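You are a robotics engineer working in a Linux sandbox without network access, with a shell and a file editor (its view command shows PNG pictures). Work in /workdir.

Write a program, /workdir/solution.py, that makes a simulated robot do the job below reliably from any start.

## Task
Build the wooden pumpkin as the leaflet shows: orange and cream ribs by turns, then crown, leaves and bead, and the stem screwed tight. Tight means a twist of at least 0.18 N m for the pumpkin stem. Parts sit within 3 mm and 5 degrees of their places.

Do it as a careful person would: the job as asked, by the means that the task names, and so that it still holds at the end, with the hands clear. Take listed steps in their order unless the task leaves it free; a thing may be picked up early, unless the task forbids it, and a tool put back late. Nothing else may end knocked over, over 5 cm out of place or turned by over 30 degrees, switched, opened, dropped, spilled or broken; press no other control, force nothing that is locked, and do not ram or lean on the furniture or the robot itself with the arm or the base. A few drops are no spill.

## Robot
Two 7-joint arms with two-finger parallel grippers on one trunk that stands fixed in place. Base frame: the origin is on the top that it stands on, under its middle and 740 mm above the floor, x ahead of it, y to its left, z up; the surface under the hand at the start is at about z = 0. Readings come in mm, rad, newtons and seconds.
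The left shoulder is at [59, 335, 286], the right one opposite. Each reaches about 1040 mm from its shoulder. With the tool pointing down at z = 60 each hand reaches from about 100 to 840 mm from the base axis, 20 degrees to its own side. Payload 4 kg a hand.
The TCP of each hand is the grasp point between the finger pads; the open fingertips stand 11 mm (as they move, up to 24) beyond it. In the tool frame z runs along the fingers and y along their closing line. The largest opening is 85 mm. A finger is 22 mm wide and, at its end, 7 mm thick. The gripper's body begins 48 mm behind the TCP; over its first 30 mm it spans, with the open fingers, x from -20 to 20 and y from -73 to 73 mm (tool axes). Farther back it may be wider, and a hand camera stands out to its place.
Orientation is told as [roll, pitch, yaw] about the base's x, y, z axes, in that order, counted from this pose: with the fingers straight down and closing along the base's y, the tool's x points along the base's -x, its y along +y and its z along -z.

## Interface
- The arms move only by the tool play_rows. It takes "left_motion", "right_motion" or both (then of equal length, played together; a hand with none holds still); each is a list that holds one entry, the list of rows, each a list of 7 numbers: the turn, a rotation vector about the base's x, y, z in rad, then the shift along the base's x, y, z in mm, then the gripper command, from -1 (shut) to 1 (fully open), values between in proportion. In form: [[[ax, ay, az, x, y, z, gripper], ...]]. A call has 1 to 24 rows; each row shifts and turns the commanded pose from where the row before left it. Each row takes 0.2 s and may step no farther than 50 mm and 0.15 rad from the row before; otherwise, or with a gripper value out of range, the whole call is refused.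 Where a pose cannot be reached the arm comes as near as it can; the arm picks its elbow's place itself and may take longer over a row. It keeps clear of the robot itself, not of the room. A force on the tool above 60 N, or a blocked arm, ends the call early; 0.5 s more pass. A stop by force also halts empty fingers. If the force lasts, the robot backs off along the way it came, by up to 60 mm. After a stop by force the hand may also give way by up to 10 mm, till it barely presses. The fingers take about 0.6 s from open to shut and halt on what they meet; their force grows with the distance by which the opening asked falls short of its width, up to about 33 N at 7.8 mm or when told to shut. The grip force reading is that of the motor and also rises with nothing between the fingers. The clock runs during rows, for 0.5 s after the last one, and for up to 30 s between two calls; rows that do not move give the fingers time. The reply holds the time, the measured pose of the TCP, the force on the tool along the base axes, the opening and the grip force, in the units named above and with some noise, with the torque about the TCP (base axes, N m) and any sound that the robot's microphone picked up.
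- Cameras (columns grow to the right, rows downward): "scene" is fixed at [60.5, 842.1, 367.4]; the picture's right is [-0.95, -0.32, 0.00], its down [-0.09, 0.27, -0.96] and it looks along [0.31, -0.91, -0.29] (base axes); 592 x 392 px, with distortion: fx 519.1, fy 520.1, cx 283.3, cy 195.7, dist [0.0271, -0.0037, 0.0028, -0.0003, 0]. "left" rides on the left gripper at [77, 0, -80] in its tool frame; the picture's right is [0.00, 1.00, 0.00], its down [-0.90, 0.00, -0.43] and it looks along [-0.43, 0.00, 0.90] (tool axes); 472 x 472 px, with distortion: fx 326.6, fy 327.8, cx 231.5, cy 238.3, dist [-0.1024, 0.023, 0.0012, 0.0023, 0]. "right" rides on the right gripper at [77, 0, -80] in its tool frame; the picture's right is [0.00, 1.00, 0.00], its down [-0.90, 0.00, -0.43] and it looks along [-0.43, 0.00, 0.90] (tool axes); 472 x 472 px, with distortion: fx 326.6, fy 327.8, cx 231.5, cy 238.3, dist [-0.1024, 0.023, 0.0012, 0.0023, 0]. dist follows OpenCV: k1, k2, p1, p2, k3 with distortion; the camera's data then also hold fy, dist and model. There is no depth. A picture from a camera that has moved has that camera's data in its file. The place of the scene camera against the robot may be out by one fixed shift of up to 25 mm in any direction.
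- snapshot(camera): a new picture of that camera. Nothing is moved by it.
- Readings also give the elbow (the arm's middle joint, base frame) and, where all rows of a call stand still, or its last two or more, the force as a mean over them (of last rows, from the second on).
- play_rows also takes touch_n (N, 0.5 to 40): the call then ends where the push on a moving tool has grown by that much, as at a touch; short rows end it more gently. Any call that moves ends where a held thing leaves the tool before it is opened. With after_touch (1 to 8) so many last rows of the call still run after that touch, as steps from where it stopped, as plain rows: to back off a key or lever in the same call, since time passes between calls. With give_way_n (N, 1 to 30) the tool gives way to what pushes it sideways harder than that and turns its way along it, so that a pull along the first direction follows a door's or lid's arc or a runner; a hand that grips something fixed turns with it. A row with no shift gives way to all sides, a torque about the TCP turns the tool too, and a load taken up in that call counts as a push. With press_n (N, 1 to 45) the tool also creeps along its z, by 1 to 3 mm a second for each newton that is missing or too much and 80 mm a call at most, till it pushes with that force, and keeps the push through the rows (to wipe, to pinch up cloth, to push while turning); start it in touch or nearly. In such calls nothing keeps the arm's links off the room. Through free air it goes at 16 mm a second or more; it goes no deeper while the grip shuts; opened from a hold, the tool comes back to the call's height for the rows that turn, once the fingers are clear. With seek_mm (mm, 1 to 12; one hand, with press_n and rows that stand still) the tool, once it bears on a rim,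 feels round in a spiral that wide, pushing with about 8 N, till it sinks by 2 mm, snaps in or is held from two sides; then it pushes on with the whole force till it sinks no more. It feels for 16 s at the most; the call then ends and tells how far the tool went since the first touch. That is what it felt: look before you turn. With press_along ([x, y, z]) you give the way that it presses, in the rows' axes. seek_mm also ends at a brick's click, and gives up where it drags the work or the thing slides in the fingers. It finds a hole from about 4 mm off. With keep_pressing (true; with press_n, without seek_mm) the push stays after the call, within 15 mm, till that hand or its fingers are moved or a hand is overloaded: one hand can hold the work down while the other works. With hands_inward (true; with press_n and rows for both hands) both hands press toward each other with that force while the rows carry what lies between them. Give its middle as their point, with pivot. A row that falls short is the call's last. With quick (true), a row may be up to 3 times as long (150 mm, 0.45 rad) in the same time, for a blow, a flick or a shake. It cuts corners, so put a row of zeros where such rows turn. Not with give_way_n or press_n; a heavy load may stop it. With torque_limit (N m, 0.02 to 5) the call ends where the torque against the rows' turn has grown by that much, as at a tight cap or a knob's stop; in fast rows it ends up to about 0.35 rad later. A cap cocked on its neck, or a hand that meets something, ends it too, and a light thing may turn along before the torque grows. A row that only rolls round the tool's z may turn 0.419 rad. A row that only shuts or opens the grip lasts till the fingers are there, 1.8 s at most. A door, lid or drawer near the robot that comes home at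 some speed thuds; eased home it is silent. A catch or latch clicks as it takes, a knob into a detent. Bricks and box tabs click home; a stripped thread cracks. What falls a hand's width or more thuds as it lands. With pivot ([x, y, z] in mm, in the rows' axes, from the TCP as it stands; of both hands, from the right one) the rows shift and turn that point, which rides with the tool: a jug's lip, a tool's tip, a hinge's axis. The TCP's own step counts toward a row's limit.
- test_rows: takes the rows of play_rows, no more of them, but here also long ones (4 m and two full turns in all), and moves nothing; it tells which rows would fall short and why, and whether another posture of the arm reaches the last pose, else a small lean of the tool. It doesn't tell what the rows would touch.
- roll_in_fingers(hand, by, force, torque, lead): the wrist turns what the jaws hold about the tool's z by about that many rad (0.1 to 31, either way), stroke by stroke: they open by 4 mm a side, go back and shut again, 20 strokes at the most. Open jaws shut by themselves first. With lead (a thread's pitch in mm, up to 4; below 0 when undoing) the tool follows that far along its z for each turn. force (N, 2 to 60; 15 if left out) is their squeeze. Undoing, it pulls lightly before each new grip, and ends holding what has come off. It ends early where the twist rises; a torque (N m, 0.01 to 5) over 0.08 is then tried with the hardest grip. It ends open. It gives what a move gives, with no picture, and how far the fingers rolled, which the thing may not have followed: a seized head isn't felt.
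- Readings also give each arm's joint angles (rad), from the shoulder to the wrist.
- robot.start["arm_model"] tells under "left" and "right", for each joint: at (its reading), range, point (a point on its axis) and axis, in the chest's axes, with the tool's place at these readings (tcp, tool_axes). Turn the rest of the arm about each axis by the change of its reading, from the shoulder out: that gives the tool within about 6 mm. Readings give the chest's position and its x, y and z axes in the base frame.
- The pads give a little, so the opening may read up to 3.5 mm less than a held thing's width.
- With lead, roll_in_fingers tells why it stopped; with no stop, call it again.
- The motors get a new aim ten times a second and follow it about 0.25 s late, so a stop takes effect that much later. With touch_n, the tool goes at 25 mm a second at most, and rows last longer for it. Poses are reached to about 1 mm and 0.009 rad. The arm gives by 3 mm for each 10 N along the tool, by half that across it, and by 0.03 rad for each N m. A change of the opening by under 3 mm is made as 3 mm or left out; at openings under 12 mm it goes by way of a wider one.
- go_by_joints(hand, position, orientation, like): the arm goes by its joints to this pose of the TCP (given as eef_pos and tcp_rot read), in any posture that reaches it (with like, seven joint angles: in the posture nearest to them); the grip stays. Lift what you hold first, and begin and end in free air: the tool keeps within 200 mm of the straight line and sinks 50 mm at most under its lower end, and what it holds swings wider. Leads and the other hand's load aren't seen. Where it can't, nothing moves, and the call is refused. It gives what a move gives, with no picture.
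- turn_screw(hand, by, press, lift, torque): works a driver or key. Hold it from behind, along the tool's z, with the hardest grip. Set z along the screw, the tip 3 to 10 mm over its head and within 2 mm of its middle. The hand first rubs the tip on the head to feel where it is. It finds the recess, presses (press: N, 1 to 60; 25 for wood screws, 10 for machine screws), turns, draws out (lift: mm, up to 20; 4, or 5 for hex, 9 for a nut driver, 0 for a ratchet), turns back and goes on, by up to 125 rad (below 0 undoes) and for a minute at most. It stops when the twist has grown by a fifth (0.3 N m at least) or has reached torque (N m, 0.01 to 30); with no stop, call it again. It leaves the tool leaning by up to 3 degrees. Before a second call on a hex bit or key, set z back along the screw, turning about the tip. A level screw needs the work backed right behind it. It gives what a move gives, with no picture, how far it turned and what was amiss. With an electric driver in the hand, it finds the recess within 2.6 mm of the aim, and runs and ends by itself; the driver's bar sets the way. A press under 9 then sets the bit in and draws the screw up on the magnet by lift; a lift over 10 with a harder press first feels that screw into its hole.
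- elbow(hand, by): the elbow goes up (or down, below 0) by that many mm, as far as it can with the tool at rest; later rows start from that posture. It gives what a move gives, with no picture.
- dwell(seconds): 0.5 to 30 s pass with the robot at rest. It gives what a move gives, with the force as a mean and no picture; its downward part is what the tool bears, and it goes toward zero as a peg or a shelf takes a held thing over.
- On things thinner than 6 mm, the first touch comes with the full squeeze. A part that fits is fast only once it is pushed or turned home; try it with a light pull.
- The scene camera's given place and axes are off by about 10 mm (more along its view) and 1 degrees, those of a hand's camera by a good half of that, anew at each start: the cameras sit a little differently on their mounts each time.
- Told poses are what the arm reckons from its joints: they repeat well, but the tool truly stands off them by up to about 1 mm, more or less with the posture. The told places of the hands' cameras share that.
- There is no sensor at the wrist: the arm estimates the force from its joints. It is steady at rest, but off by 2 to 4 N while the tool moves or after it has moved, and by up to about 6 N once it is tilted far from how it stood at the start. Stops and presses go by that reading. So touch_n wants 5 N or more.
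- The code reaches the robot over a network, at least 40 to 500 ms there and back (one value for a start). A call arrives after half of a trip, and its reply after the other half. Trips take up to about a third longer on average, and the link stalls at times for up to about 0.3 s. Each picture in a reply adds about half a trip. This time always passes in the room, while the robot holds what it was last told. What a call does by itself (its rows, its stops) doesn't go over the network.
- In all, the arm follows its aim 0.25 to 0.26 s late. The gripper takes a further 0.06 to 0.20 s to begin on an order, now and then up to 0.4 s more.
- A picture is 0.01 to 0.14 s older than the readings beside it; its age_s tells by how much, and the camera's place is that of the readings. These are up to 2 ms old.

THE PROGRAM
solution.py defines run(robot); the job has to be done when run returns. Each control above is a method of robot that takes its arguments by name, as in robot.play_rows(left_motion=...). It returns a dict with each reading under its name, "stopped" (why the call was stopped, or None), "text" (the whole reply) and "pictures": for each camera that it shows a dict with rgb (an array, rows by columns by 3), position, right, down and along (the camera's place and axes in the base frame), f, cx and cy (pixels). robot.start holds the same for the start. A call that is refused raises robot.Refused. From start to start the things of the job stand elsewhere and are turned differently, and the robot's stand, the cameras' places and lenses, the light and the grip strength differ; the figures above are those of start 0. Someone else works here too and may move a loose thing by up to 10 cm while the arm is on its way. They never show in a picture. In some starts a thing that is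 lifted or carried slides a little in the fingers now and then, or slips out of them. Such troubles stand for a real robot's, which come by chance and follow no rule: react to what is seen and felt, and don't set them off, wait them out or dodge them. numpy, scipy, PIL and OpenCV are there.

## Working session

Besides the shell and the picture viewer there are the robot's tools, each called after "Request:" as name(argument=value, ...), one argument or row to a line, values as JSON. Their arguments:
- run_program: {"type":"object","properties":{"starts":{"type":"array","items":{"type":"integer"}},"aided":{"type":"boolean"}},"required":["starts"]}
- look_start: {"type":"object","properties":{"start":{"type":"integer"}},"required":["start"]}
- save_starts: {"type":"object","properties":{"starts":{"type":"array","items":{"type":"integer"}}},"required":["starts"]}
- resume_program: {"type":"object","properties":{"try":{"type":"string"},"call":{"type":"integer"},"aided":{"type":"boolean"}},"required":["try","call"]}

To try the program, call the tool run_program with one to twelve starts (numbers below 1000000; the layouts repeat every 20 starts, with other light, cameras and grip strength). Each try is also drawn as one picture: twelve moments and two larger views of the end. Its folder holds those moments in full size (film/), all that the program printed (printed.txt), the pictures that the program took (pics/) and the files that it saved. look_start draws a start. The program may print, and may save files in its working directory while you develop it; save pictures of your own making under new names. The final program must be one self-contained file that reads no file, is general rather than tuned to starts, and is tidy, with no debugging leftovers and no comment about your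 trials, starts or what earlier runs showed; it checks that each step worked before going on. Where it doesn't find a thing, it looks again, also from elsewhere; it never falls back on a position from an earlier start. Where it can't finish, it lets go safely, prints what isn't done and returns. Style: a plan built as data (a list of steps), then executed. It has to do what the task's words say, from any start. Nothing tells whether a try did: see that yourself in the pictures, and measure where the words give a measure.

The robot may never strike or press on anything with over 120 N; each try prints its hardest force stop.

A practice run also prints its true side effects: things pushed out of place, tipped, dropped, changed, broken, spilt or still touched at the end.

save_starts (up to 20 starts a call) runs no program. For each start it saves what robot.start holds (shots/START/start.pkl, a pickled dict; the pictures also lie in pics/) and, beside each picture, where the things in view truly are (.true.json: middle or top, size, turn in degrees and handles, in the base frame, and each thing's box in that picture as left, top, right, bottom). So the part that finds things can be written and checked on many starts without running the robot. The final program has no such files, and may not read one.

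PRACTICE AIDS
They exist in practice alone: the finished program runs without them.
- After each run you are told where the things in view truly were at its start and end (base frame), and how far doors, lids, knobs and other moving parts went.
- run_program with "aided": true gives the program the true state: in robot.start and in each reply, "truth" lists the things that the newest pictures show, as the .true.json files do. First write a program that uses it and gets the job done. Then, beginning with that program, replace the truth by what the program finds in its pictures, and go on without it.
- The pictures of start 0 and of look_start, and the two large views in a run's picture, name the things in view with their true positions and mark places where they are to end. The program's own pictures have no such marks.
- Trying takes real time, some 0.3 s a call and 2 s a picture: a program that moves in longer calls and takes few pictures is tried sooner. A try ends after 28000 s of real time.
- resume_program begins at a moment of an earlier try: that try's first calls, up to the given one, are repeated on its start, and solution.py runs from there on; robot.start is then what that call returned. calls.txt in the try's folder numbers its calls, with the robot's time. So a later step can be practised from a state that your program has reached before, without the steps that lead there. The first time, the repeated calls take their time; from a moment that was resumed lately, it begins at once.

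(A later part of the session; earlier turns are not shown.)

```bash
cd /workdir && cat src/d_finding.py src/e_arm.py src/f_grasps.py
```

```text
# ------------------------------------------------------------------ finding things by colour, as seen from above

# Colours against that of the bench top (see shades), each with how far it strays.
COLOURS = {
    "bench": ((0.0, 0.0, -0.15), (0.035, 0.04, 0.45)),
    "paper": ((0.13, 0.04, 0.4), (0.06, 0.07, 0.3)),
    "walnut": ((0.3, -0.1, -0.42), (0.08, 0.1, 0.4)),
    "bark": ((0.3, -0.11, -0.75), (0.1, 0.1, 0.35)),
    "beech": ((0.23, -0.16, 0.0), (0.07, 0.08, 0.45)),
    "cream": ((0.17, -0.08, 0.05), (0.05, 0.07, 0.45)),
    "orange": ((0.72, -0.52, -0.6), (0.2, 0.22, 0.5)),
    "yellow": ((0.3, -0.6, 0.0), (0.1, 0.2, 0.4)),
    "green": ((-0.04, -0.16, -0.35), (0.04, 0.05, 0.3)),
}
CELL = 4.0
GRID = np.stack(np.meshgrid(np.arange(-500, 1000, CELL), np.arange(-1000, 1000, CELL), [0.0]), -1)[:, :, 0]


def shades(view):
    """For each pixel the logarithms of red over green, of blue over green, and of green."""
    red, green, blue = np.log(view.blurred() + 4).transpose(2, 0, 1)
    return np.dstack([red - green, blue - green, green])


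def bench_tint(views):
    """The shade of the bench top in one camera's pictures: what prevails in front of the robot."""
    points, samples = GRID[norm(GRID - (300, 0, 0), axis=-1) < 250], []
    for view in views:
        pixels = view.pixels(points)
        samples.append(view.sample(shades(view), pixels[None])[0][view.shows(pixels)])
    samples = np.vstack(samples)
    tint = np.median(samples, 0)
    for _ in range(4):
        tint = np.median(samples[norm((samples - tint)[:, :2], axis=1) < 0.08], 0)
    return tint


def colour_votes(view, colours, known):
    """For each pixel a vote (1: one of these colours, -1: the bench top) and its weight, nil where a known thing is."""
    shade = shades(view) - view.hand.tint
    bench, *others = [np.exp(-(((shade - middle) / spread) ** 2).sum(-1) ** 2 / 16)
                      for middle, spread in map(COLOURS.get, ("bench", *colours))]
    vote = np.max([0 * bench, *others], 0) - bench
    votes = np.float32(np.dstack([vote, 0.3 + 0.7 * np.abs(vote)]))
    for shape, pose in [*known, view.fingers]:
        for solid in shape.solids:
            corners = view.pixels(carry(pose, solid.corners))
            if corners.min() > -1000:
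                cv2.fillConvexPoly(votes, cv2.convexHull(np.int32(corners)), (0, 0))
    return votes


def from_above(views, votes, height):
    """What the votes come to over each cell of the grid at this height, and their weight. Near pictures count more."""
    points, total = GRID + (0, 0, height), np.zeros((2, *GRID.shape[:2]), np.float32)
    for view, image in zip(views, votes):
        pixels = view.pixels(points)
        nearness = view.shows(pixels) * (500 / norm(points - view.pose[:3, 3], axis=-1)) ** 2
        total += nearness * view.sample(image, pixels).transpose(2, 0, 1)
    return total[0] / (total[1] + 0.1), total[1]


def bench_outline(views):
    """The corners of the bench top, anticlockwise."""
    bare = from_above(views, [colour_votes(view, [], []) for view in views], 0)[0] < -0.3
    bare = cv2.morphologyEx(np.uint8(bare), cv2.MORPH_OPEN, np.ones((7, 7)))
    return anticlockwise(cv2.boxPoints(cv2.minAreaRect(np.float32(GRID[bare > 0, :2]))))


def sides_of(corners):
    """For each side of a convex outline its outward normal and its distance from the origin."""
    outward = unit(np.roll(corners, -1, 0) - corners)[:, ::-1] * [1, -1]
    return np.column_stack([outward, np.zeros(len(corners)), (corners * outward).sum(1)])


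def depth_within(corners, points):
    sides = sides_of(corners)
    return (sides[:, 3] - points @ sides[:, :3].T).min(-1)


def rough_pose(level, shape, resting, allowed):
    """The pose on the bench at which a shape is most of its colours and has most bench round it, and a score up to 1."""
    points = carry(resting, shape.points)
    reach, top = norm(points[:, :2], axis=1).max(), points[:, 2].max()
    gap = 2 + 0.06 * top
    half = int((reach + 3 * gap + 8) / CELL) + 1
    cells = CELL * np.stack(np.meshgrid(*[np.arange(-half, half + 1)] * 2, [0]), -1)[:, :, 0]
    heights = np.arange(min(10, top / 2), min(top, 140), 40)
    distances = np.array([shape.distance(resting, cells + (0, 0, z)) for z in heights])
    ring = np.abs(distances.min(0) - 2 * gap - 4) < gap + 4
    stencils, best = np.float32([-1.0 * ring / ring.sum(), *((distances < 0) / (distances < 0).sum())]), (-1.0, None)
    for yaw in range(0, 360, 360 if shape in ROUND else 10):
        matrix = cv2.getRotationMatrix2D((half, half), -yaw, 1)
        around, *layers = (cv2.filter2D(level(z), -1, cv2.warpAffine(stencil, matrix, stencil.shape))
                           for z, stencil in zip([0, *heights], stencils))
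        score = np.sqrt(np.maximum(around, 0) * np.maximum(sum(layers), 0)) * allowed
        if score.max() > best[0]:
            best = score.max(), flat(*GRID.reshape(-1, 3)[score.argmax(), :2], radians(yaw)) @ resting
    return best


def snug_pose(views, votes, shape, pose, known):
    """Shifts and turns a pose till the shape's outline parts its colours from the bench. Gives a score and the pose."""
    size = norm(shape.high - shape.middle)
    for reach in size * np.array([0.3, 0.15, 0.15, 0.07, 0.03]):
        poses, scores = nearby_poses(pose, shape.middle, reach, (shape not in ROUND) * 1.5 * reach / size, 3), 0.0
        for view, image in zip(views, votes):
            point, normal, rim = visible_edges(view, shape, pose, known)
            if (~rim).sum() > 10:
                scale = view.focal[0] / norm(carry(pose, shape.middle) - view.pose[:3, 3])
                blur, every = max(1.5, 0.3 * reach * scale), 1 + len(point) // 150
                image = cv2.GaussianBlur(image[..., 0], (0, 0), blur)
                steps = steps_across(view, image, poses, point[~rim][::every], blur * normal[~rim][::every])
                scores = scores - steps.sum(1) * every * scale
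        pose = poses[np.argmax(scores)] if np.any(scores) else pose
    return np.max(scores), pose


def likely_pose(views, shape, colours, restings, known, allowed):
    """Where a thing most likely rests on the bench, by its colours. Gives a score up to 1 and the pose."""
    votes = [colour_votes(view, colours, known) for view in views]
    level = lru_cache(lambda height: np.minimum(from_above(views, votes, height)[0], allowed))
    rough = [rough_pose(level, shape, resting, allowed) for resting in restings]
    poses = [pivoted(pose, shape.middle, yaw) for _, pose in rough for yaw in (0, np.pi)[:1 if shape in ROUND else 2]]
    snug = [snug_pose(views, votes, shape, pose, known) for pose in poses]
    return max(score for score, _ in rough), max(snug, key=lambda scored: scored[0])[1]

# ------------------------------------------------------------------ arms, obstacles and free ways

class Arm:
    """The kinematics of one arm. Postures are planned with the elbow straight above the arm's line."""

    def __init__(self, model, chest):
        rest, points, axes = chest.copy(), [], []
        for angle, point, axis in zip(model["at"], np.array(model["point"]), unit(np.array(model["axis"]))):
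            points.append(carry(rest, point))
            axes.append(rest[:3, :3] @ axis)
            rest = rest @ shift(*point) @ turn(*(-angle * axis)) @ shift(*-point)
        self.shoulder = np.append(points[0][:2], points[1][2])
        self.lengths = np.diff([points[1][2], points[3][2], points[5][2], carry(rest, model["tcp"])[2]])
        self.signs = np.sign(np.sum(axes, axis=1))
        self.tool_turn = np.eye(4)
        self.tool_turn[:3, :3] = Rotation.from_matrix(rest[:3, :3] @ np.transpose(model["tool_axes"])).as_matrix()
        self.low, self.high = np.sort(np.array(model["range"]) * self.signs[:, None], axis=1).T
        self.low[3], self.low[5] = 0.3, 0.2

    def forward(self, joints):
        """Tool poses, elbows and wrists for a stack of postures."""
        upper = Rotation.from_euler("ZYZ", joints[:, :3])
        lower = upper * Rotation.from_euler("YZ", joints[:, 3:5])
        hand = lower * Rotation.from_euler("YZ", joints[:, 5:])
        elbow = self.shoulder + upper.apply([0, 0, self.lengths[0]])
        wrist = elbow + lower.apply([0, 0, self.lengths[1]])
        poses = np.tile(np.eye(4), (len(joints), 1, 1))
        poses[:, :3, :3] = hand.as_matrix()
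        poses[:, :3, 3] = wrist + hand.apply([0, 0, self.lengths[2]])
        return poses @ self.tool_turn, elbow, wrist

    def inverse(self, poses):
        """Postures for a stack of tool poses, and how many rad each keeps from the joints' ends."""
        upper, lower, hand = self.lengths
        reach = poses[:, :3, 3] - hand * poses[:, :3, 2] - self.shoulder
        cosine = ((reach ** 2).sum(1) - upper ** 2 - lower ** 2) / (2 * upper * lower)
        bend = np.arccos(np.clip(cosine, -1, 1))
        heading = np.arctan2(reach[:, 1], reach[:, 0])
        lean = (np.arctan2(norm(reach[:, :2], axis=1), reach[:, 2])
                - np.arctan2(lower * np.sin(bend), upper + lower * np.cos(bend)))
        forearm = Rotation.from_euler("ZY", np.column_stack([heading, lean + bend])).as_matrix()
        rest = forearm.transpose(0, 2, 1) @ poses[:, :3, :3] @ self.tool_turn[:3, :3].T
        joints = np.column_stack([heading, lean, 0 * lean, bend, np.arctan2(rest[:, 1, 2], rest[:, 0, 2]),
                                  np.arccos(np.clip(rest[:, 2, 2], -1, 1)), np.arctan2(rest[:, 2, 1], -rest[:, 2, 0])])
        return joints, self.slack(joints)

    def slack(self, joints):
        return (np.minimum(joints - self.low, self.high - joints) - [0.2, 0, 0, 0, 0.3, 0.02, 0.15]).min(-1)

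    def links(self, joints):
        """Tool poses, and the middles of balls (LINK_RADII) that cover the arm from the shoulder on."""
        poses, elbow, wrist = self.forward(joints)
        flange = poses[:, :3, 3] - 200 * poses[:, :3, 2]
        spans = [(self.shoulder, elbow, 8), (elbow, wrist, 6), (wrist, flange, 3)]
        return poses, np.stack([a + (b - a) * k / n for a, b, n in spans for k in range(1, n + 1)], 1)


LINK_RADII = np.array([52.0] * 7 + [60.0] + [50.0] * 5 + [52.0] + [42.0] * 3)
NO_POINTS = np.zeros((0, 3))

# What is around an arm: shapes with their poses, and the links of the other arm.
Around = namedtuple("Around", "shapes links")


class Thing:
    """Something on the bench. Its place is its pose on its support: the bench (None), a thing or a hand."""

    def __init__(self, name, shape, colours, grasps=(), restings=(np.eye(4),)):
        self.name, self.shape, self.colours, self.grasps, self.restings = name, shape, colours, grasps, restings
        self.place = self.support = self.seat = None

    def put(self, place, support=None):
        self.place, self.support = place, support

    @property
    def pose(self):
        if self.place is None or self.support is None:
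            return self.place
        return None if self.support.pose is None else self.support.pose @ self.place

    @property
    def middle(self):
        return carry(self.pose, self.shape.middle)


class Room:
    """What the arms must keep clear of."""

    def __init__(self, arms, things):
        self.things = things
        self.fixed = [(TRUNK, np.eye(4))] + [(Shape(Solid(circle(49, 16), [0, arm.shoulder[2] + 50])),
                                              shift(*arm.shoulder[:2])) for arm in arms]
        self.bench, self.wall, self.unsure = None, None, []

    def on(self, support):
        return [thing for thing in self.things if thing.support is support]

    def placed(self, without=()):
        """Shapes and poses of the things that stand at a known place."""
        return [(thing.shape, thing.pose) for thing in self.things if thing.pose is not None
                and thing not in without and (thing.support is None or thing.support in self.things)]

    def whole(self, thing):
        """The shape of a thing together with all that sits on it."""
        if not self.on(thing):
            return thing.shape
        return Shape(*thing.shape.solids,
                     *(solid.moved(part.place) for part in self.on(thing) for solid in part.shape.solids))

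    def distance(self, points, obstacles, within):
        """Distance of points from the obstacles and the wall."""
        result = np.full(points.shape[:-1], 1e3) if self.wall is None else self.wall[3] - points @ self.wall[:3]
        low, high = points.reshape(-1, 3).min(0), points.reshape(-1, 3).max(0)
        for shape, pose in obstacles:
            middle = carry(pose, shape.middle)
            if norm(middle - np.clip(middle, low, high)) < norm(shape.high - shape.middle) + within:
                result = np.minimum(result, shape.distance(pose, points, within))
        return result

    def clearance(self, arm, joints, width, around, load=NO_POINTS):
        """The room round arm, hand and the load's points in each of these postures; big parts must leave more."""
        poses, links = arm.links(joints)
        hand = hand_shape(round(width)).points
        spare = np.append(np.interp(-hand[:, 2], [0, 45, 110], [0, 3, 8]), np.zeros(len(load)))
        points = carry(poses, np.vstack([hand, load]))
        strayed = np.stack([carry(turn(z=lag), links[:, 7] - arm.shoulder) for lag in (-0.7, 0.7)], 1) + arm.shoulder
        rooms = [points[..., 2] + 8 - 2 * spare,
                 self.distance(points, around.shapes, 40) - spare,
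                 self.distance(points, self.fixed, 40) - 6,
                 norm(points[:, ::5, None] - links[:, None, :6], axis=-1) - LINK_RADII[0] - 5,
                 np.minimum(self.distance(links, around.shapes, 100), links[..., 2]) - LINK_RADII - 12,
                 self.distance(links[:, 3:], self.fixed, 100) - LINK_RADII[3:] - 10,
                 self.distance(strayed, [], 100) - LINK_RADII[7],
                 norm(points[:, ::5, None] - around.links, axis=-1) - LINK_RADII - 22,
                 norm(links[:, :, None] - around.links, axis=-1) - LINK_RADII - LINK_RADII[:, None] - 25]
        return np.min([room.reshape(len(joints), -1).min(1) for room in rooms], 0)


def joint_way(start, end):
    """How far it is between postures, each joint counting by how much it swings the hand."""
    return norm((end - start) * [1.5, 1.5, 1, 1.2, 1, 1, 0.4], axis=-1)


def joint_line(start, end, step=0.06):
    return np.linspace(start, end, 2 + int(joint_way(start, end) / step))


def pose_line(corners, step=12.0):
    """Poses along straight lines through these corner poses."""
    poses = [corners[0]]
    for start, end in zip(corners, corners[1:]):
        rotation, way = turn_between(start, end), end[:3, 3] - start[:3, 3]
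        count = 1 + int(max(norm(way) / step, norm(rotation) / 0.08))
        for part in np.arange(1, count + 1) / count:
            pose = turn(*(part * rotation)) @ start
            pose[:3, 3] = start[:3, 3] + part * way
            poses.append(pose)
    return np.array(poses)


def stopovers(arm, start, goal):
    """Postures that a way may lead through: above, behind and beside both ends, and scattered high between them."""
    poses, _, wrists = arm.forward(np.array([start, goal]))
    raised = np.array([shift(*(pull * (arm.shoulder - wrist)[:2]), up) @ pose @ shift(z=-back)
                       for pose, wrist in zip(poses, wrists) for pull in (0.0, 0.15, -0.15)
                       for up, back in ((70, 0), (0, 70), (150, 0), (70, 90), (260, 0))])
    beside = np.array([shift(*way, 35) @ pose for pose in poses for way in circle(55, 6)])
    joints, slack = arm.inverse(np.vstack([raised, beside]))
    chance = np.random.default_rng(0).uniform(size=(60, 7))
    scattered = start + (goal - start) * chance[:, :1]
    scattered[:, 0] += 1.4 * (chance[:, 1] - 0.5)
    scattered[:, 1] = chance[:, 2] * 0.9 - 0.3
    scattered[:, 3] = 1.1 + 0.9 * chance[:, 3] - 0.8 * scattered[:, 1]
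    scattered[:, 4] *= chance[:, 4]
    scattered[:, 5] = np.minimum(np.pi - scattered[:, 1] - scattered[:, 3], 1.9)
    scattered[:, 6] = start[6] + (goal - start)[6] * chance[:, 6]
    return np.vstack([joints[slack > 0], scattered[arm.slack(scattered) > 0]])


def free_way(arm, start, goal, clearance, margin):
    """Corner postures of a clear way between two postures, or None. Near its ends it may have less room."""
    corners = np.vstack([start, goal, stopovers(arm, start, goal)])
    first, last = clearance(corners[:2]) - 1.5

    def clear(joints):
        needed = np.minimum(first + 25 * joint_way(start, joints), last + 25 * joint_way(goal, joints))
        return clearance(joints) > np.minimum(needed, margin)

    @lru_cache(maxsize=None)
    def passable(one, other):
        line = joint_line(corners[one], corners[other])
        return all(clear(line[k::4]).all() for k in (2, 0, 1, 3) if k < len(line))

    if passable(0, 1):
        return corners[:2]
    corners = corners[clear(corners)]
    lengths = joint_way(corners[:, None], corners) + 0.3
    for _ in range(400):
        before, route = dijkstra(lengths, indices=1, return_predecessors=True)[1], [0]
        if before[0] < 0:
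            break
        while route[-1] != 1:
            route.append(before[route[-1]])
        blocked = next((leg for leg in zip(route, route[1:]) if not passable(*leg)), None)
        if blocked is None:
            return corners[route]
        lengths[blocked] = lengths[blocked[::-1]] = np.inf
    return None


# ------------------------------------------------------------------ ways to hold each part

# A grasp: the tool's pose in the part's frame, the opening before and the width in the grip, a cost,
# and whether a part that is held like this can be fitted to the pumpkin.
Grasp = namedtuple("Grasp", "pose opening width cost fits")
DOWN = np.diag([-1.0, 1.0, -1.0, 1.0])
FLIPS = (np.eye(4), turn(z=np.pi))
LEANS = (0, 10, -10, 20, -20, 30, -30, 40, -40)

# How a rib and the stem lie on the bench.
RIB_LYING = [shift(z=3) @ turn(x=side * np.pi / 2) @ shift(-68, 0, -80) for side in (1, -1)]
STEM_LYING = shift(z=13) @ turn(y=radians(94)) @ shift(z=-22.5)


def edge_grasp(pose, x, y, heading, width, lean, flip, cost=0.0, fits=True):
    """Takes a thing that lies at this pose by its edges, around the point x, y, fingertips just off the top."""
    lean = radians(lean)
    corner = shift(x, y, 1.0) @ turn(z=heading) @ shift(x=-np.clip(12 * lean, -2, 2)) @ turn(y=lean)
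    tool = corner @ shift(x=-np.clip(40 * lean, -8.5, 8.5)) @ DOWN @ shift(z=-fingertip(width)) @ flip
    return Grasp(inv(pose) @ tool, min(85, width + 20), width, cost + (lean / 0.3) ** 2, fits)


def rib_grasps():
    """By the faces at the top of the arch, leaning in the rib's plane; or across the band, as it lies flat."""
    grasps = [Grasp(shift(68, 0, 126) @ turn(y=radians(lean)) @ DOWN @ shift(z=-12) @ flip, 20, 6,
                    (lean / 20) ** 2 + 1.5 * (flip is FLIPS[0]), True)
              for lean in (0, 10, -10, 20, -20, 30, 40) for flip in FLIPS]
    for pose in RIB_LYING:
        for x, z, slope in ((88.2, 85.5, 90), (84.4, 64.6, 70), (75.7, 48.9, 51), (63.2, 37.3, 35)):
            along = pose[:3, :3] @ [np.cos(radians(slope)), 0, np.sin(radians(slope))]
            grasps += [edge_grasp(pose, *carry(pose, (x, 0, z))[:2], np.arctan2(along[1], along[0]), 21, lean, flip, 1, False)
                       for lean in LEANS[:7] for flip in FLIPS]
    return grasps


def disc_grasps(width):
    return [edge_grasp(np.eye(4), 0, 0, radians(heading), width, lean, FLIPS[0])
            for heading in range(0, 360, 12) for lean in LEANS]


def leaf_grasps(shape):
    """Across the eye, where the rod can't tip it; or, only to move it, across the blade or end to end."""
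    outline = shape.solids[0].outline
    widest = outline[outline[:, 1].argmax()]
    holds = [(-2 * np.cos(heading), heading, 26, abs(heading), True) for heading in radians([0, 12, -12])]
    holds += [(widest[0] - 2, 0, 2 * widest[1], 0.0, False)]
    holds += [(shape.middle[0], np.pi / 2, np.ptp(outline[:, 0]), 2.0, False)] * int(np.ptp(outline[:, 0]) < 70)
    return [edge_grasp(np.eye(4), x, 0, heading, width, lean, flip, cost + 1.5 * fits * (flip is FLIPS[0]), fits)
            for x, heading, width, cost, fits in holds for lean in LEANS for flip in FLIPS]


def stem_grasps():
    """Along its axis, to screw it on; or from the side, leaning far enough to stand it up."""
    grasps = [Grasp(flat(0, 0, radians(heading), 24) @ DOWN @ shift(z=-fingertip(27)), 46, 27, 0.0, True)
              for heading in range(0, 360, 60)]
    return grasps + [edge_grasp(STEM_LYING, 10 - 0.17 * lean, 0, 0, 26, lean, flip, abs(lean) / 15 - (lean / 17) ** 2, False)
                     for lean in (*LEANS, 45, 50, 55, 60) for flip in FLIPS]


def rod_grasps():
    """By the smooth part of the rod."""
    return [Grasp(flat(0, 0, radians(heading), 155) @ turn(y=radians(lean)) @ DOWN @ shift(z=-8), 32, 8, (lean / 20) ** 2, False)
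            for heading in range(0, 360, 30) for lean in (0, 20, -20)]
```

```bash
cd /workdir && cat src/g_hand.py src/h_moving.py src/i_watching.py
```

```text
# ------------------------------------------------------------------ driving one hand

class Hand:
    """One arm with its gripper and its camera. The aim is the pose that the arm was last told to take."""

    def __init__(self, robot, side):
        self.robot, self.side = robot, side
        self.arm = Arm(robot.start["arm_model"][side], shift(*robot.start["chest position"]))
        self.load = self.grasp = None
        self.note(robot.start)
        self.aim, self.opening = self.pose, self.width
        self.camera = inv(self.pose) @ View(robot.start["pictures"][side], self).told
        self.mounting, self.calibrated, self.tint, self.rest = np.eye(4), False, None, None

    def note(self, reply):
        reading = {key.partition("_")[2]: value for key, value in reply.items() if key.startswith(self.side)}
        self.pose = shift(*reading["eef_pos"])
        self.pose[:3, :3] = Rotation.from_euler("xyz", reading["tcp_rot"]).as_matrix() @ DOWN[:3, :3]
        self.width, self.joints, self.elbow = reading["width"], reading["joint angles"], np.array(reading["elbow"])
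        self.force, self.moment = np.array(reading["wrist_force"]), np.array(reading["moment"])
        self.reply = reply
        if self.load and not self.opening and (self.width < self.grasp.width / 2 or "left the tool" in str(reply["stopped"])):
            thing, self.load, self.aim = self.load, None, self.pose
            thing.put(thing.pose)
            raise Lost(thing)
        return reply["stopped"]

    @property
    def posture(self):
        return self.arm.inverse(self.pose[None])[0][0]

    def rows(self, poses):
        command = float(np.clip(self.opening / 42.5 - 1, -1, 1))
        return [[*turn_between(start, end).tolist(), *(end - start)[:3, 3].tolist(), command]
                for start, end in zip([self.aim, *poses], poses)]

    def play(self, poses, **options):
        """Goes through these poses, one a row. Tells why it stopped early, if it did."""
        for first in range(0, len(poses), 24):
            some = poses[first:first + 24]
            stopped = self.note(self.robot.play_rows(**{self.side + "_motion": [self.rows(some)]}, **options))
            if stopped:
                line = pose_line([self.aim, *some], 0.2)
                nearest = min(line, key=lambda pose: apart(pose, self.pose))
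                self.aim = nearest if apart(nearest, self.pose) < 3 else self.pose
                return stopped
            self.aim = some[-1] if apart(some[-1], self.pose) < 8 else self.pose
        return None

    def move(self, *corners, step=20.0, **options):
        return self.play(pose_line([self.aim, *corners], step)[1:], **options)

    def glide(self, *corners, **options):
        """A move that is meant to meet nothing."""
        if stopped := self.move(*corners, **options):
            raise Failed(stopped)

    def grip(self, opening):
        self.opening = opening
        self.play([self.aim])

    def follow(self, way):
        """Goes along straight lines in joint space through these postures."""
        poses = []
        for start, end in zip(way, way[1:]):
            line = self.arm.forward(joint_line(start, end, 0.008))[0]
            rows = np.cumsum([0] + [max(norm((b - a)[:3, 3]) / 40, norm(turn_between(a, b)) / 0.125)
                                    for a, b in zip(line, line[1:])])
            marks = np.linspace(0, rows[-1], 2 + int(rows[-1]))
            poses += [line[np.abs(rows - mark).argmin()] for mark in marks]
        return self.play(poses)

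    @property
    def twisted(self):
        """Whether the arm has strayed from the kind of posture that the plans reckon with."""
        return abs(self.joints[2]) > 1.4 or norm(self.arm.forward(self.posture[None])[1][0] - self.elbow) > 170

    def swing_to(self, pose):
        """Goes to a pose high in free air by the joints, ending with the elbow up."""
        angles = Rotation.from_matrix(pose[:3, :3] @ DOWN[:3, :3]).as_euler("xyz")
        like = self.arm.inverse(pose[None])[0][0] * self.arm.signs
        self.note(self.robot.go_by_joints(hand=self.side, position=pose[:3, 3].tolist(),
                                          orientation=angles.tolist(), like=like.tolist()))
        self.aim = pose if apart(pose, self.pose) < 5 else self.pose

    def wait(self, seconds=0.5):
        self.note(self.robot.dwell(seconds=seconds))

    def look(self):
        self.wait()
        if apart(self.aim, self.pose) > 2.5:
            self.aim = self.pose
        return View(self.robot.snapshot(camera=self.side)["pictures"][self.side], self)


# ------------------------------------------------------------------ the shop, and moving about in it

class Shop:
    """The robot, the kit and what is known of where everything is."""

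    def __init__(self, robot):
        self.robot = robot
        self.hands = [Hand(robot, side) for side in ("left", "right")]
        self.working = self.hands[0]
        things = [Thing("leaflet", LEAFLET, ["paper"]), Thing("base", BASE, ["walnut"], rod_grasps()),
                  Thing("crown", CROWN, ["walnut"], disc_grasps(66)), Thing("bead", BEAD, ["beech"], disc_grasps(28)),
                  Thing("large leaf", LARGE_LEAF, ["green"], leaf_grasps(LARGE_LEAF)),
                  Thing("small leaf", SMALL_LEAF, ["yellow"], leaf_grasps(SMALL_LEAF)),
                  Thing("stem", STEM, ["bark"], stem_grasps(), [STEM_LYING, np.eye(4)])]
        for colour, shown in (("orange", ["orange"]), ("cream", ["cream", "beech"])):
            things.append(rack := Thing(f"{colour} rack", RACK, shown))
            for number, seat in enumerate(RACK_SEATS, 1):
                things.append(rib := Thing(f"{colour} rib {number}", RIB, [colour], rib_grasps(), RIB_LYING))
                rib.put(seat, rack)
        self.things = {thing.name: thing for thing in things}
        self.base = self.things["base"]
        self.room = Room([hand.arm for hand in self.hands], things)

    def other(self, hand):
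        return self.hands[hand is self.hands[0]]

    def around(self, hand, without=(), posture=None):
        """What a hand must keep clear of. The other arm rests, unless it holds something or has a posture given."""
        other = self.other(hand)
        if posture is None:
            posture = other.posture if other.load and other.load not in without else other.rest
        (tool,), (links,) = other.arm.links(posture[None])
        shapes = self.room.placed(without) + self.room.unsure + [(hand_shape(round(other.width)), tool)]
        if other.load and other.load not in without:
            shapes.append((other.load.shape, tool @ other.load.place))
        return Around(shapes, links)


def choose_rests(shop):
    """Gives each arm a folded posture, as far to its own side as the wall allows.

    An arm that stands by the wall must not lean back, as its elbow may then swing to any side.
    """
    for hand in shop.hands:
        outward, around = np.sign(hand.arm.shoulder[1]), Around([], np.full((len(LINK_RADII), 3), 1e4))
        cramped = shop.room.distance(hand.arm.shoulder[None], [], 0)[0] < 260
        if cramped:
            hand.arm.low[1] = 0.06
        poses = np.array([flat(*hand.arm.shoulder[:2], outward * radians(heading))
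                          @ flat(370 if cramped else 270, 0, outward * np.pi / 2, 430) @ DOWN for heading in range(60, -31, -15)])
        postures = hand.arm.inverse(poses)[0]
        room = shop.room.clearance(hand.arm, postures, 85, around)
        hand.rest = postures[np.argmax(room > min(room.max() - 5, 35))]


def carried_points(hand):
    """Points in the tool's frame that stand for the load, as it is and after sliding a little."""
    if hand.load is None:
        return np.array([[0, side * hand.width / 2, 42.0] for side in (-1, 0, 1)])
    points = carry(hand.load.place, hand.load.shape.points)
    return np.vstack([points, points[::3] + [0, 0, 10]])


def go(shop, hand, goal):
    """Takes the hand by a clear way to a posture, with the other arm where it is."""
    around, load = shop.around(hand, posture=shop.other(hand).posture), carried_points(hand)
    clearance = partial(shop.room.clearance, hand.arm, width=hand.width, around=around, load=load)
    for tries_left in (3, 2, 1, 0):
        if apart(hand.pose, hand.arm.forward(goal[None])[0][0]) < 5:
            return
        ways = (free_way(hand.arm, hand.posture, goal, clearance, margin) for margin in (20, 11, 5))
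        way = next((way for way in ways if way is not None), None)
        if way is None or not tries_left:
            raise NoWay(f"the {hand.side} hand has no clear way")
        if stopped := hand.follow(way):
            raise Failed(stopped)
        if tries_left < 3:
            hand.aim = hand.pose


def rest(shop, hand):
    go(shop, hand, hand.rest)
    if hand.twisted:
        with suppress(shop.robot.Refused):
            hand.swing_to(hand.aim)


def travel(shop, hand, pose):
    """Takes the hand to a pose. The other arm first gets out of the way, unless it holds something."""
    if shop.other(hand).load is None:
        rest(shop, shop.other(hand))
        shop.working = hand
    if hand.twisted and hand.load is None:
        rest(shop, hand)
    go(shop, hand, hand.arm.inverse(pose[None])[0][0])


def room_along(shop, hand, corners, width, around, load=NO_POINTS):
    """The clearance of a hand that goes straight through these poses; below zero if it can't."""
    joints, slack = hand.arm.inverse(pose_line(corners, 15.0))
    if slack.min() < 0 or np.abs(np.diff(joints, axis=0)).max(initial=0) > 0.6:
        return -1.0
    return shop.room.clearance(hand.arm, joints, width, around, load).min()


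def effort(hand, poses):
    """How awkward each of these poses is for the hand, infinite if it is out of reach; and the postures."""
    joints, slack = hand.arm.inverse(poses)
    stretch = norm(poses[:, :2, 3] - hand.arm.shoulder[:2], axis=1)
    lowest = carry(poses, [(102, 0, -85), (-57, 0, -86), (0, 0, -200)])[..., 2].min(1)
    return np.where((slack > 0.02) & (lowest > 9), 4 * np.maximum(0.3 - slack, 0) + (np.maximum(stretch - 400, 0) / 200) ** 2, np.inf), joints


VIEW_LEANS = np.array([(forward, aside) for _ in range(18) for forward in (-40, -20, 0, 20, 40) for aside in (-20, 0, 20)])
VIEW_TURNS = np.array([turn(z=radians(20 * (k // 15))) @ turn(radians(aside), radians(forward)) @ DOWN
                       for k, (forward, aside) in enumerate(VIEW_LEANS)])


def leaning(lean=(0, 0), unlike=()):
    """The wish for a view with the tool leaning about so, and from another side than in the given views."""
    def cost(cameras):
        likeness = [np.exp(-(norm(cameras[:, :3, :3] - view.told[:3, :3], axis=(1, 2)) / 1.2) ** 2) for view in unlike]
        return norm(VIEW_LEANS - lean, axis=1) / 15 + 2.5 * sum(likeness)
    return cost


def viewpoints(shop, hand, point, distance, wish, without):
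    """The best clear poses from which a hand sees a point, each with its cost."""
    cameras, poses = VIEW_TURNS @ hand.camera, VIEW_TURNS.copy()
    eyes = point - distance * cameras[:, :3, :3] @ unit(np.array([0, -0.15, 1]))
    poses[:, :3, 3] = eyes - cameras[:, :3, 3]
    costs, joints = effort(hand, poses)
    costs += wish(cameras) + 0.5 * joint_way(joints, hand.posture) + (hand is not shop.working)
    spots = point + np.array([(0, 0, 8), (25, 0, 8), (-25, 0, 8), (0, 25, 8), (0, -25, 8)])
    screens, around, found = shop.room.placed(without) + shop.room.fixed, shop.around(hand), []
    for k in np.argsort(costs)[:np.isfinite(costs).sum()]:
        if sum(cost < costs[k] for cost, *_ in found) >= 3:
            break
        if shop.room.clearance(hand.arm, joints[k:k + 1], hand.width, around, carried_points(hand))[0] > 15:
            hidden = np.any([shape.hides(place, spots, eyes[k], 2.0) for shape, place in screens], 0).mean()
            way = shop.room.clearance(hand.arm, joint_line(hand.posture, joints[k], 0.5), hand.width, around)
            found.append((costs[k] + 6 * hidden + max(-way.min(), 0) / 25, hand, poses[k]))
    return found


def look_at(shop, point, distance, wish=leaning(), hands=None, without=()):
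    """Takes a picture of a point from a clear place, with a free hand."""
    options = [option for hand in hands or [hand for hand in shop.hands if hand.load is None]
               for option in viewpoints(shop, hand, point, distance, wish, without)]
    for _, hand, pose in sorted(options, key=lambda option: option[0])[:4]:
        with suppress(NoWay):
            travel(shop, hand, pose)
            return hand.look()
    raise NoWay("no hand can look there")


# ------------------------------------------------------------------ measuring where things are

def family(shop, thing):
    return [thing, *shop.room.on(thing)]


def in_the_way(shop, thing):
    """Everything else that may hide a thing."""
    held = [(hand.load.shape, hand.load.pose) for hand in shop.hands if hand.load not in (None, thing)]
    held += [(finger_shape(round(hand.width)), hand.pose) for hand in shop.hands if hand.load is thing]
    return shop.room.placed(family(shop, thing)) + shop.room.fixed + held


def fit_on_bench(shop, thing, view, reach=0.0, swing=0.0):
    """Fits a thing that rests on the bench to a picture, first searching that far round its last known pose."""
    shape, others, pose = shop.room.whole(thing), in_the_way(shop, thing), thing.pose
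    if thing.shape in (BASE, RACK):
        pose = flat(*pose[:2, 3], yaw_of(pose))
        spread = (3, 3, 1, 0.003, 0.003, 0.05) if view.hand.calibrated else (8, 8, 8, 0.02, 0.02, 0.1)
    else:
        spread = (3, 3, 0, 0, 0, 0.1 * (shape not in ROUND))
    if reach:
        poses = nearby_poses(pose, shape.middle, reach, swing * (spread[5] > 0), int(reach / 1.7))
        pose = best_pose(view, shape, poses, others)
    return fit_pose([view], shape, pose, spread, others)


def seen(fit):
    return fit.share > 0.5 and fit.count >= 25


def calibrate(shop, hand):
    """Finds how the hand's camera sits on its mount, from pictures of the base from several sides."""
    base, first, views, matches = shop.base, shop.base.pose, [], []

    def errors(guess):
        pose, mounting = first @ flat(*guess[:3]), nudge(guess[3:])
        return np.concatenate([found.weight * misfit(view, pose, found, view.told @ mounting)
                               for view, found in zip(views, matches)] + [guess / [30, 30, 1, 3, 3, 3, 0.005, 0.005, 0.005]])

    hand.grip(85)
    guess, hand.mounting = np.zeros(9), np.eye(4)
    for lean, distance in [((0, 0), 290), ((-20, 0), 250), ((0, 20), 240), ((20, 0), 250), ((0, -20), 290), ((-20, 0), 240)]:
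        view = look_at(shop, carry(base.pose, (0, 0, 60)), distance, leaning(lean, views), [hand], [base])
        fit = fit_on_bench(shop, base, view, 26, SLOT_ANGLE / 2)
        log("   calibrate", hand.side, round(fit.share, 2), fit.count, fit.pose[:3, 3])
        if not seen(fit):
            raise Lost(base)
        pose = fit.pose @ turn(z=SLOT_ANGLE * round(wrap(yaw_of(base.pose) - yaw_of(fit.pose)) / SLOT_ANGLE))
        views.append(view)
        matches.append(match_edges(view, BASE, pose, in_the_way(shop, base), 0))
        for tolerance in (5.0, 0.6):
            result = least_squares(errors, guess, loss="soft_l1", f_scale=tolerance, x_scale="jac")
            guess = result.x
        base.put(first @ flat(*guess[:3]))
        hand.mounting = nudge(guess[3:])
    log("   mounting", guess[3:6], 1000 * guess[6:], np.quantile(np.abs(result.fun), 0.8))
    if np.quantile(np.abs(result.fun), 0.8) > 0.7:
        raise Failed("the pictures of the base do not agree")
    hand.calibrated = True


def measure(shop, thing, view):
    """Takes the pose of a thing on the bench from a close picture."""
    fit = fit_on_bench(shop, thing, view, 8 * (thing.shape not in (BASE, RACK)), 0.15)
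    log("   measure", thing.name, round(fit.share, 2), fit.count, (inv(thing.pose) @ fit.pose)[:3, 3], 1000 * turn_between(thing.pose, fit.pose))
    if not seen(fit):
        raise Lost(thing)
    thing.put(fit.pose)


def sits(shop, thing, view):
    """Whether a part is to be seen in its seat."""
    fit = fit_pose([view], thing.shape, thing.seat.pose, (1, 1, 3, 0.03, 0.03, 0.03), in_the_way(shop, thing))
    off = inv(thing.seat.pose) @ fit.pose
    log("   sits", thing.name, round(fit.share, 2), fit.count, carry(off, thing.shape.middle) - thing.shape.middle, 1000 * turn_between(np.eye(4), off), true_offset(shop, None, thing.seat.pose, thing))
    return fit.share > 0.72 and fit.count >= 20 and abs(carry(off, thing.shape.middle)[2] - thing.shape.middle[2]) < 3.5


def fit_in_hand(shop, hand, view, spread, search=False):
    """Fits the hand's load to a picture; the search covers the ways in which it can slide between the pads."""
    thing, pads = hand.load, hand.pose @ shift(z=fingertip(hand.width) - 8)
    pose, others = thing.pose, in_the_way(shop, thing)
    if search:
        slides = itertools.product(np.linspace(-12, 12, 17), np.linspace(-12, 12, 17), np.linspace(-0.24, 0.24, 17))
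        poses = pads @ np.array([shift(x, 0, z) @ turn(y=angle) for x, z, angle in slides]) @ inv(pads) @ pose
        pose = best_pose(view, thing.shape, poses, others)
    fit = fit_pose([view], thing.shape, pose, spread, others, pads)
    change = inv(pads) @ fit.pose @ inv(thing.pose) @ pads
    log("   hold", thing.name, round(fit.share, 2), fit.count, change[:3, 3], 1000 * turn_between(np.eye(4), change), "width", hand.width, true_offset(shop, hand, fit.pose))
    return fit


def edge_on(hand):
    """Whether the hand holds a rib by its faces, so that its own camera sees only the rib's edge."""
    return hand.load.shape is RIB and abs(hand.load.place[1, 1]) > 0.9


def check_hold(shop, hand, view):
    """Corrects the load's pose in the fingers from the hand's own picture. Tells whether that was enough.

    Of a rib's edge only the lean and the offset across its plane are trusted; a slide within it is merely noticed.
    """
    thing = hand.load
    if edge_on(hand):
        fit = fit_in_hand(shop, hand, view, (2, 1, 2, 0.003, 0, 0.003))
        enough = fit.share > 0.5 and norm(carry(fit.pose, thing.shape.middle) - thing.middle) < 3.2
        fit = fit_in_hand(shop, hand, view, (0, 1, 0, 0.003, 0, 0.003))
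    else:
        fit = fit_in_hand(shop, hand, view, (2, 1, 1, 0.015, 0.04, 0.05))
        if fit.share < 0.75:
            searched = fit_in_hand(shop, hand, view, (3, 1, 3, 0.015, 0.1, 0.1), True)
            fit = searched if searched.share > fit.share + 0.08 else fit
        enough = seen(fit)
    if seen(fit):
        thing.put(inv(hand.pose) @ fit.pose, hand)
    return enough


def look_from_side(shop, hand):
    """Measures how the load has slid between the pads with the other hand's camera, against the pumpkin if it shows."""
    thing, other = hand.load, shop.other(hand)
    view = look_at(shop, thing.middle, 230, lambda cameras: 8 - 8 * np.abs(cameras[:, :3, 2] @ hand.pose[:3, 1]), [other])
    hand.wait()
    fit, base = fit_in_hand(shop, hand, view, (3, 1.5, 3, 0, 0.1, 0), True), fit_on_bench(shop, shop.base, view)
    error = carry(base.pose, (0, 0, 80)) - carry(shop.base.pose, (0, 0, 80))
    log("   side base", round(base.share, 2), base.count, hand.pose[:3, :3].T @ error)
    if seen(fit):
        place = inv(hand.pose) @ shift(*-error * (seen(base) and base.count > 150 and norm(error) < 3)) @ fit.pose
        place[1, 3] += (thing.place - place)[1] @ np.append(thing.shape.middle, 1)
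        thing.put(place, hand)
    rest(shop, other)


def look_over_load(shop, hand):
    """Has the other hand look at the load: where it is, else held up in front of the robot."""
    try:
        look_from_side(shop, hand)
    except NoWay:
        here, poses = hand.aim, np.array([flat(400, 0, radians(yaw), 340) @ DOWN for yaw in range(0, 360, 30)])
        costs = effort(hand, poses)[0] + 3 * np.abs(poses[:, 1, 0])
        travel(shop, hand, poses[costs.argmin()])
        with suppress(NoWay):
            look_from_side(shop, hand)
        travel(shop, hand, here)


def know_hold(shop, hand, view):
    if not check_hold(shop, hand, view):
        look_over_load(shop, hand)
```

```bash
cd /workdir && cat src/j_finding_again.py src/j_handling.py
```

```text
# ------------------------------------------------------------------ looking for things

# Where the hands look round from before anything is known: ahead, aside, up, the first yaw and the lean in degrees.
LOOKOUTS = [(350, 170, 440, 20, -8), (330, 80, 470, 50, 8)]
PUMPKIN_RANGE = Shape(Solid(circle(200, 24), [0, 215]))


def look_round(hand, lookout):
    """Pictures all round from high over the bench."""
    (x, y, z, first_yaw, lean), outward, views = lookout, np.sign(hand.arm.shoulder[1]), []
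    poses = [flat(x, outward * y, outward * radians(yaw), z) @ turn(y=radians(lean)) @ DOWN for yaw in range(first_yaw, 331, 70)]
    for posture in hand.arm.inverse(np.array([*poses, flat(375, outward * 240, outward * np.pi, 430) @ DOWN]))[0]:
        if stopped := hand.follow([hand.posture, posture]):
            raise Failed(stopped)
        if len(views) < len(poses):
            views.append(hand.look())
    return views


def guess_pose(shop, thing, views, allowed=1.0):
    """Where the pictures' colours put a thing, or None."""
    allowed = np.float32(depth_within(shop.room.bench, GRID) > 12) * allowed
    shape = BASE if thing is shop.base else shop.room.whole(thing)
    score, pose = likely_pose(views, shape, thing.colours, thing.restings, shop.room.placed(family(shop, thing)), allowed)
    log("   guess", thing.name, round(score, 2), carry(pose, shape.middle), round(np.degrees(yaw_of(pose))))
    return pose if score > 0.3 else None


def size_up(shop, views, names):
    """Finds the bench, these big things and the wall behind the leaflet. Tells whether all were found."""
    room, things = shop.room, [shop.things[name] for name in names]
    room.bench = bench_outline(views)
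    for thing in things:
        thing.put(guess_pose(shop, thing, views))
    if any(thing.pose is None for thing in things):
        return False
    room.wall = max(sides_of(room.bench), key=lambda side: side[:3] @ shop.things["leaflet"].pose[:3, 0])
    doubt = 5 if all(hand.calibrated for hand in shop.hands) else 18
    room.wall[3] = max(room.wall[3] - doubt, *(room.wall[:3] @ hand.arm.shoulder + 92 for hand in shop.hands))
    choose_rests(shop)
    return True


def colour_share(view, thing):
    """How much of a thing's middle plane shows its colours."""
    pixels = view.pixels(carry(thing.pose, thing.shape.points))
    return view.sample(colour_votes(view, thing.colours, []), pixels[None])[0, :, 0].mean()


def settle(shop, thing, view, pose):
    """Fits a thing to a close picture from a guess, which may be turned end for end or, for the base, by some slots."""
    before, fits = thing.pose, []
    ways = 10 if thing is shop.base and shop.room.on(thing) else 1 if thing.shape in ROUND else 2
    for way in range(ways):
        thing.put(pivoted(pose, thing.shape.middle, 2 * np.pi * way / ways))
        fit = fit_on_bench(shop, thing, view, 15, SLOT_ANGLE / 2 if thing is shop.base else 0.25)
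        thing.put(fit.pose)
        fits.append((fit.share + 0.2 * sum(colour_share(view, part) for part in shop.room.on(thing)), fit))
    fit = max(fits, key=lambda scored: scored[0])[1]
    log("   settle", thing.name, [(round(a, 2), round(b.share, 2), b.count) for a, b in fits], true_offset(shop, None, fit.pose, thing))
    thing.put(fit.pose if fit.share > 0.6 and seen(fit) else before)
    return thing.place is fit.pose


def least_seen(shop, thing, views, hope):
    """The point of the bench round which most hope is left that the pictures have not ruled out."""
    known = shop.room.placed(family(shop, thing))
    weight = from_above(views, [colour_votes(view, thing.colours, known) for view in views], 0)[1]
    left = hope * np.exp(-weight / 0.5) * (shop.room.distance(GRID + (0, 0, 5), known + shop.room.fixed, 20) > 10)
    return GRID.reshape(-1, 3)[(cv2.GaussianBlur(left, (0, 0), 50 / CELL) * (left > 0.3 * hope)).argmax()]


def search(shop, thing, views=()):
    """Finds a thing on the bench: in the given pictures, else round its last place, else where no picture has shown."""
    views, allowed = list(views), np.ones(GRID.shape[:2], np.float32)
    hope = 1.0 * (depth_within(shop.room.bench, GRID) > 12)
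    if thing.pose is not None:
        hope /= 1 + (norm((GRID - thing.middle)[..., :2], axis=-1) / 150) ** 4
    for _ in range(20):
        pose = guess_pose(shop, thing, views, allowed) if views else None
        point = least_seen(shop, thing, views, hope) if pose is None else carry(pose, thing.shape.middle)
        distance = 400 if pose is None else 190 + norm(thing.shape.high - thing.shape.middle)
        distance += 140 * bool(shop.room.unsure)
        log("   search", thing.name, "at", point, distance, "call", shop.robot.n)
        with suppress(NoWay):
            views.append(look_at(shop, point, distance, leaning(unlike=views[-1:]), without=family(shop, thing)))
            if pose is not None and settle(shop, thing, views[-1], pose):
                return
        near = norm((GRID - point)[..., :2], axis=-1) < 30
        hope[near] = 0
        allowed[near] *= 1 if pose is None else 0.6
    raise NoWay(f"the {thing.name} is not to be found")


def find_again(shop, thing):
    """Finds a thing that has been moved or has slipped from the fingers."""
    if thing is shop.base:
        shop.room.unsure = [(PUMPKIN_RANGE, thing.pose)]
        for hand in shop.hands:
            rest(shop, hand)
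    elif thing.seat and norm((thing.pose - thing.seat.pose)[:2, 3]) < 40:
        thing.put(thing.seat.place, thing.seat.support)
        view = look_at(shop, thing.middle, 250, leaning((0, 20)), without=[thing])
        measure(shop, thing.support, view)
        if sits(shop, thing, view):
            return
    if thing.shape not in (BASE, RACK):
        thing.put(flat(*thing.middle[:2], 0) @ thing.restings[0])
        thing.seat = None
    search(shop, thing)
    shop.room.unsure = []


# ------------------------------------------------------------------ choosing how to bring a part to its place

class Spot:
    """A place for a part: on the bench (support None), on a thing, or in the air for the taker's move."""

    def __init__(self, place, support=None, cost=0.0, taker=None):
        self.place, self.support, self.cost, self.taker = place, support, cost, taker

    @property
    def pose(self):
        return self.place if self.support is None else self.support.pose @ self.place


Move = namedtuple("Move", "hand grasp goal cost")
STAND_OFF = shift(z=-85)


def way_out(thing, pose, support, tool):
    """The tool's poses as it draws a part from its place out into free air."""
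    if support is None:
        return [tool, shift(z=12) @ tool, shift(z=12) @ tool @ shift(z=-40)]
    if thing.shape is RIB:
        return [tool, shift(z=14) @ tool, shift(*pose[:3, :3] @ [20, 0, 44]) @ tool]
    return [tool, shift(z=max(ROD_TOP - pose[2, 3], 0) + 30) @ tool]


def room_at(shop, hand, thing, grasp, spot):
    """The clearance for taking a part from this spot, or for leaving it there."""
    around, load = shop.around(hand, family(shop, thing)), carry(inv(grasp.pose), thing.shape.points)
    on_rod = spot.support is shop.base and thing.shape is not RIB
    tool = shift(z=12 * on_rod) @ spot.pose @ grasp.pose
    if spot.taker:
        return room_to_hand_over(shop, hand, thing, tool, load, spot)
    room = room_along(shop, hand, [tool, tool @ STAND_OFF], grasp.opening, around)
    if room > 0:
        way = way_out(thing, spot.pose, spot.support, tool)
        room = min(room, room_along(shop, hand, way, grasp.width, around),
                   room_along(shop, hand, way[-1:], grasp.width, around, load))
    return room


def room_to_hand_over(shop, giver, thing, tool, load, spot):
    taker, grasp = spot.taker.hand, spot.taker.grasp
    other_tool, postures = spot.pose @ grasp.pose, giver.arm.inverse(np.array([tool, tool @ STAND_OFF]))[0]
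    around = shop.around(taker, [thing], postures[0])
    room = room_along(shop, taker, [other_tool, other_tool @ STAND_OFF], grasp.opening, around)
    if room > 0:
        around = shop.around(giver, [thing], taker.arm.inverse(other_tool[None])[0][0])
        room = min(room, room_along(shop, giver, [tool, tool @ STAND_OFF], 42, around),
                   room_along(shop, giver, [tool], 42, shop.around(giver, [thing]), load))
    return room


def choose_move(shop, thing, start, goals, holds, onward=bool):
    """The easiest move from a spot (None: the part is in the hand) to any goal from which onward finds a way."""
    options, places = [], np.array([goal.pose for goal in goals]).reshape(-1, 1, 4, 4)
    for hand, grasps in holds:
        grasps = [grasp for grasp in grasps if grasp.fits or not any(goal.support is shop.base for goal in goals)]
        tools = np.array([grasp.pose for grasp in grasps]).reshape(-1, 4, 4)
        costs, joints = np.array([grasp.cost + 0.7 * (hand is not shop.working) for grasp in grasps]), hand.posture[None]
        if start and grasps:
            efforts, joints = effort(hand, start.pose @ tools)
            costs += efforts + 0.3 * effort(hand, start.pose @ tools @ STAND_OFF)[0]
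        usable = np.nonzero(np.isfinite(costs))[0]
        if len(usable) and goals:
            efforts, there = effort(hand, (places @ tools[usable]).reshape(-1, 4, 4))
            total = (efforts.reshape(len(goals), -1) + costs[usable] + np.array([[goal.cost] for goal in goals])
                     + 0.2 * joint_way(there.reshape(len(goals), -1, 7), joints[usable] if start else joints))
            options += [(total[k, n], hand, grasps[usable[n]], goals[k]) for k, n in np.argwhere(np.isfinite(total))]
    room_to_take, checks, best = {}, 0, None
    for cost, hand, grasp, goal in sorted(options, key=lambda option: option[0]):
        if best and cost >= best.cost - 0.3 or checks > (60 if best else 600):
            break
        if (hand, id(grasp)) not in room_to_take:
            room_to_take[hand, id(grasp)] = room_at(shop, hand, thing, grasp, start) if start else 7
        room = room_to_take[hand, id(grasp)]
        if room > 1 and (not best or cost + max(7 - room, 0) < best.cost) and onward(goal):
            room, checks = min(room, room_at(shop, hand, thing, grasp, goal)), checks + 1
            if room > 1 and (not best or cost + max(7 - room, 0) < best.cost):
                best = Move(hand, grasp, goal, cost + max(7 - room, 0))
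    return best


def free_stops(shop, thing, restings):
    """Spots on the bench with room around them, between the things that stand on it."""
    standing = [other.middle for other in shop.things.values() if other.support is None and other.place is not None]
    hull = cv2.convexHull(np.float32([point[:2] for point in standing + [hand.arm.shoulder for hand in shop.hands]]))
    points = np.array([(x, y, 5.0) for x in range(-100, 700, 50) for y in range(-600, 601, 50)
                       if cv2.pointPolygonTest(hull, (x, y), False) > 0])
    obstacles = shop.room.placed([thing]) + shop.room.fixed
    room = shop.room.distance(points, obstacles, 200) - norm(thing.shape.high - thing.shape.middle)
    costs = np.maximum(130 - room, 0) / 30 + norm(points[:, :2] - (380, 0), axis=1) / 200
    return [Spot(flat(*points[k, :2], radians(yaw)) @ resting, cost=costs[k])
            for k in np.argsort(costs)[:25] if room[k] > 25 for yaw in range(0, 360, 30) for resting in restings]


def meetings(thing, taker):
    """Spots in the air in front of the robot, for passing a part to the hand that makes this move."""
    poses = np.array([flat(x, y, radians(yaw), 330) @ turn(x=radians(tilt)) @ turn(y=radians(lean)) @ shift(*-thing.shape.middle)
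                      for x, y in ((380, 0), (380, 130), (380, -130), (280, 0)) for yaw in range(0, 360, 30)
                      for tilt in (-50, -35, 35, 50) for lean in (0, -25, 25)])
    costs = effort(taker.hand, poses @ taker.grasp.pose)[0] + effort(taker.hand, poses @ taker.grasp.pose @ STAND_OFF)[0]
    return [Spot(pose, cost=cost, taker=taker) for pose, cost in zip(poses, costs) if np.isfinite(cost)]


def holds_of(shop, thing, start):
    if start is None:
        return [(thing.support, [thing.support.grasp._replace(pose=inv(thing.place))])]
    return [(hand, thing.grasps) for hand in shop.hands]


def last_move(shop, thing, start, goals):
    """A move that takes a part to one of its goals; a rib that is taken by its edges goes by way of the other hand."""
    holds = holds_of(shop, thing, start)
    move = choose_move(shop, thing, start, goals, holds)
    if move or thing.shape is not RIB or start and start.support:
        return move
    moves = []
    for giver, grasps in holds:
        if taker := choose_move(shop, thing, None, goals, [(shop.other(giver), thing.grasps)]):
            by_edges = [grasp for grasp in grasps if not grasp.fits]
            moves.append(choose_move(shop, thing, start, meetings(thing, taker), [(giver, by_edges)]))
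    return min(filter(None, moves), key=lambda either: either.cost, default=None)


def next_move(shop, thing, goals):
    """The next move toward a part's goals: straight there if it can be, else by one or two stops on the bench."""
    stops = free_stops(shop, thing, thing.restings)

    @lru_cache(maxsize=None)
    def first_move(start, stops_left):
        if not stops_left:
            return last_move(shop, thing, start, goals)
        return choose_move(shop, thing, start, stops, holds_of(shop, thing, start),
                           lambda stop: first_move(stop, stops_left - 1))

    here = None if thing.support in shop.hands else Spot(thing.place, thing.support)
    if move := first_move(here, 0) or first_move(here, 1) or first_move(here, 2):
        return move
    raise NoWay(f"no hand has a way to move the {thing.name}")
```

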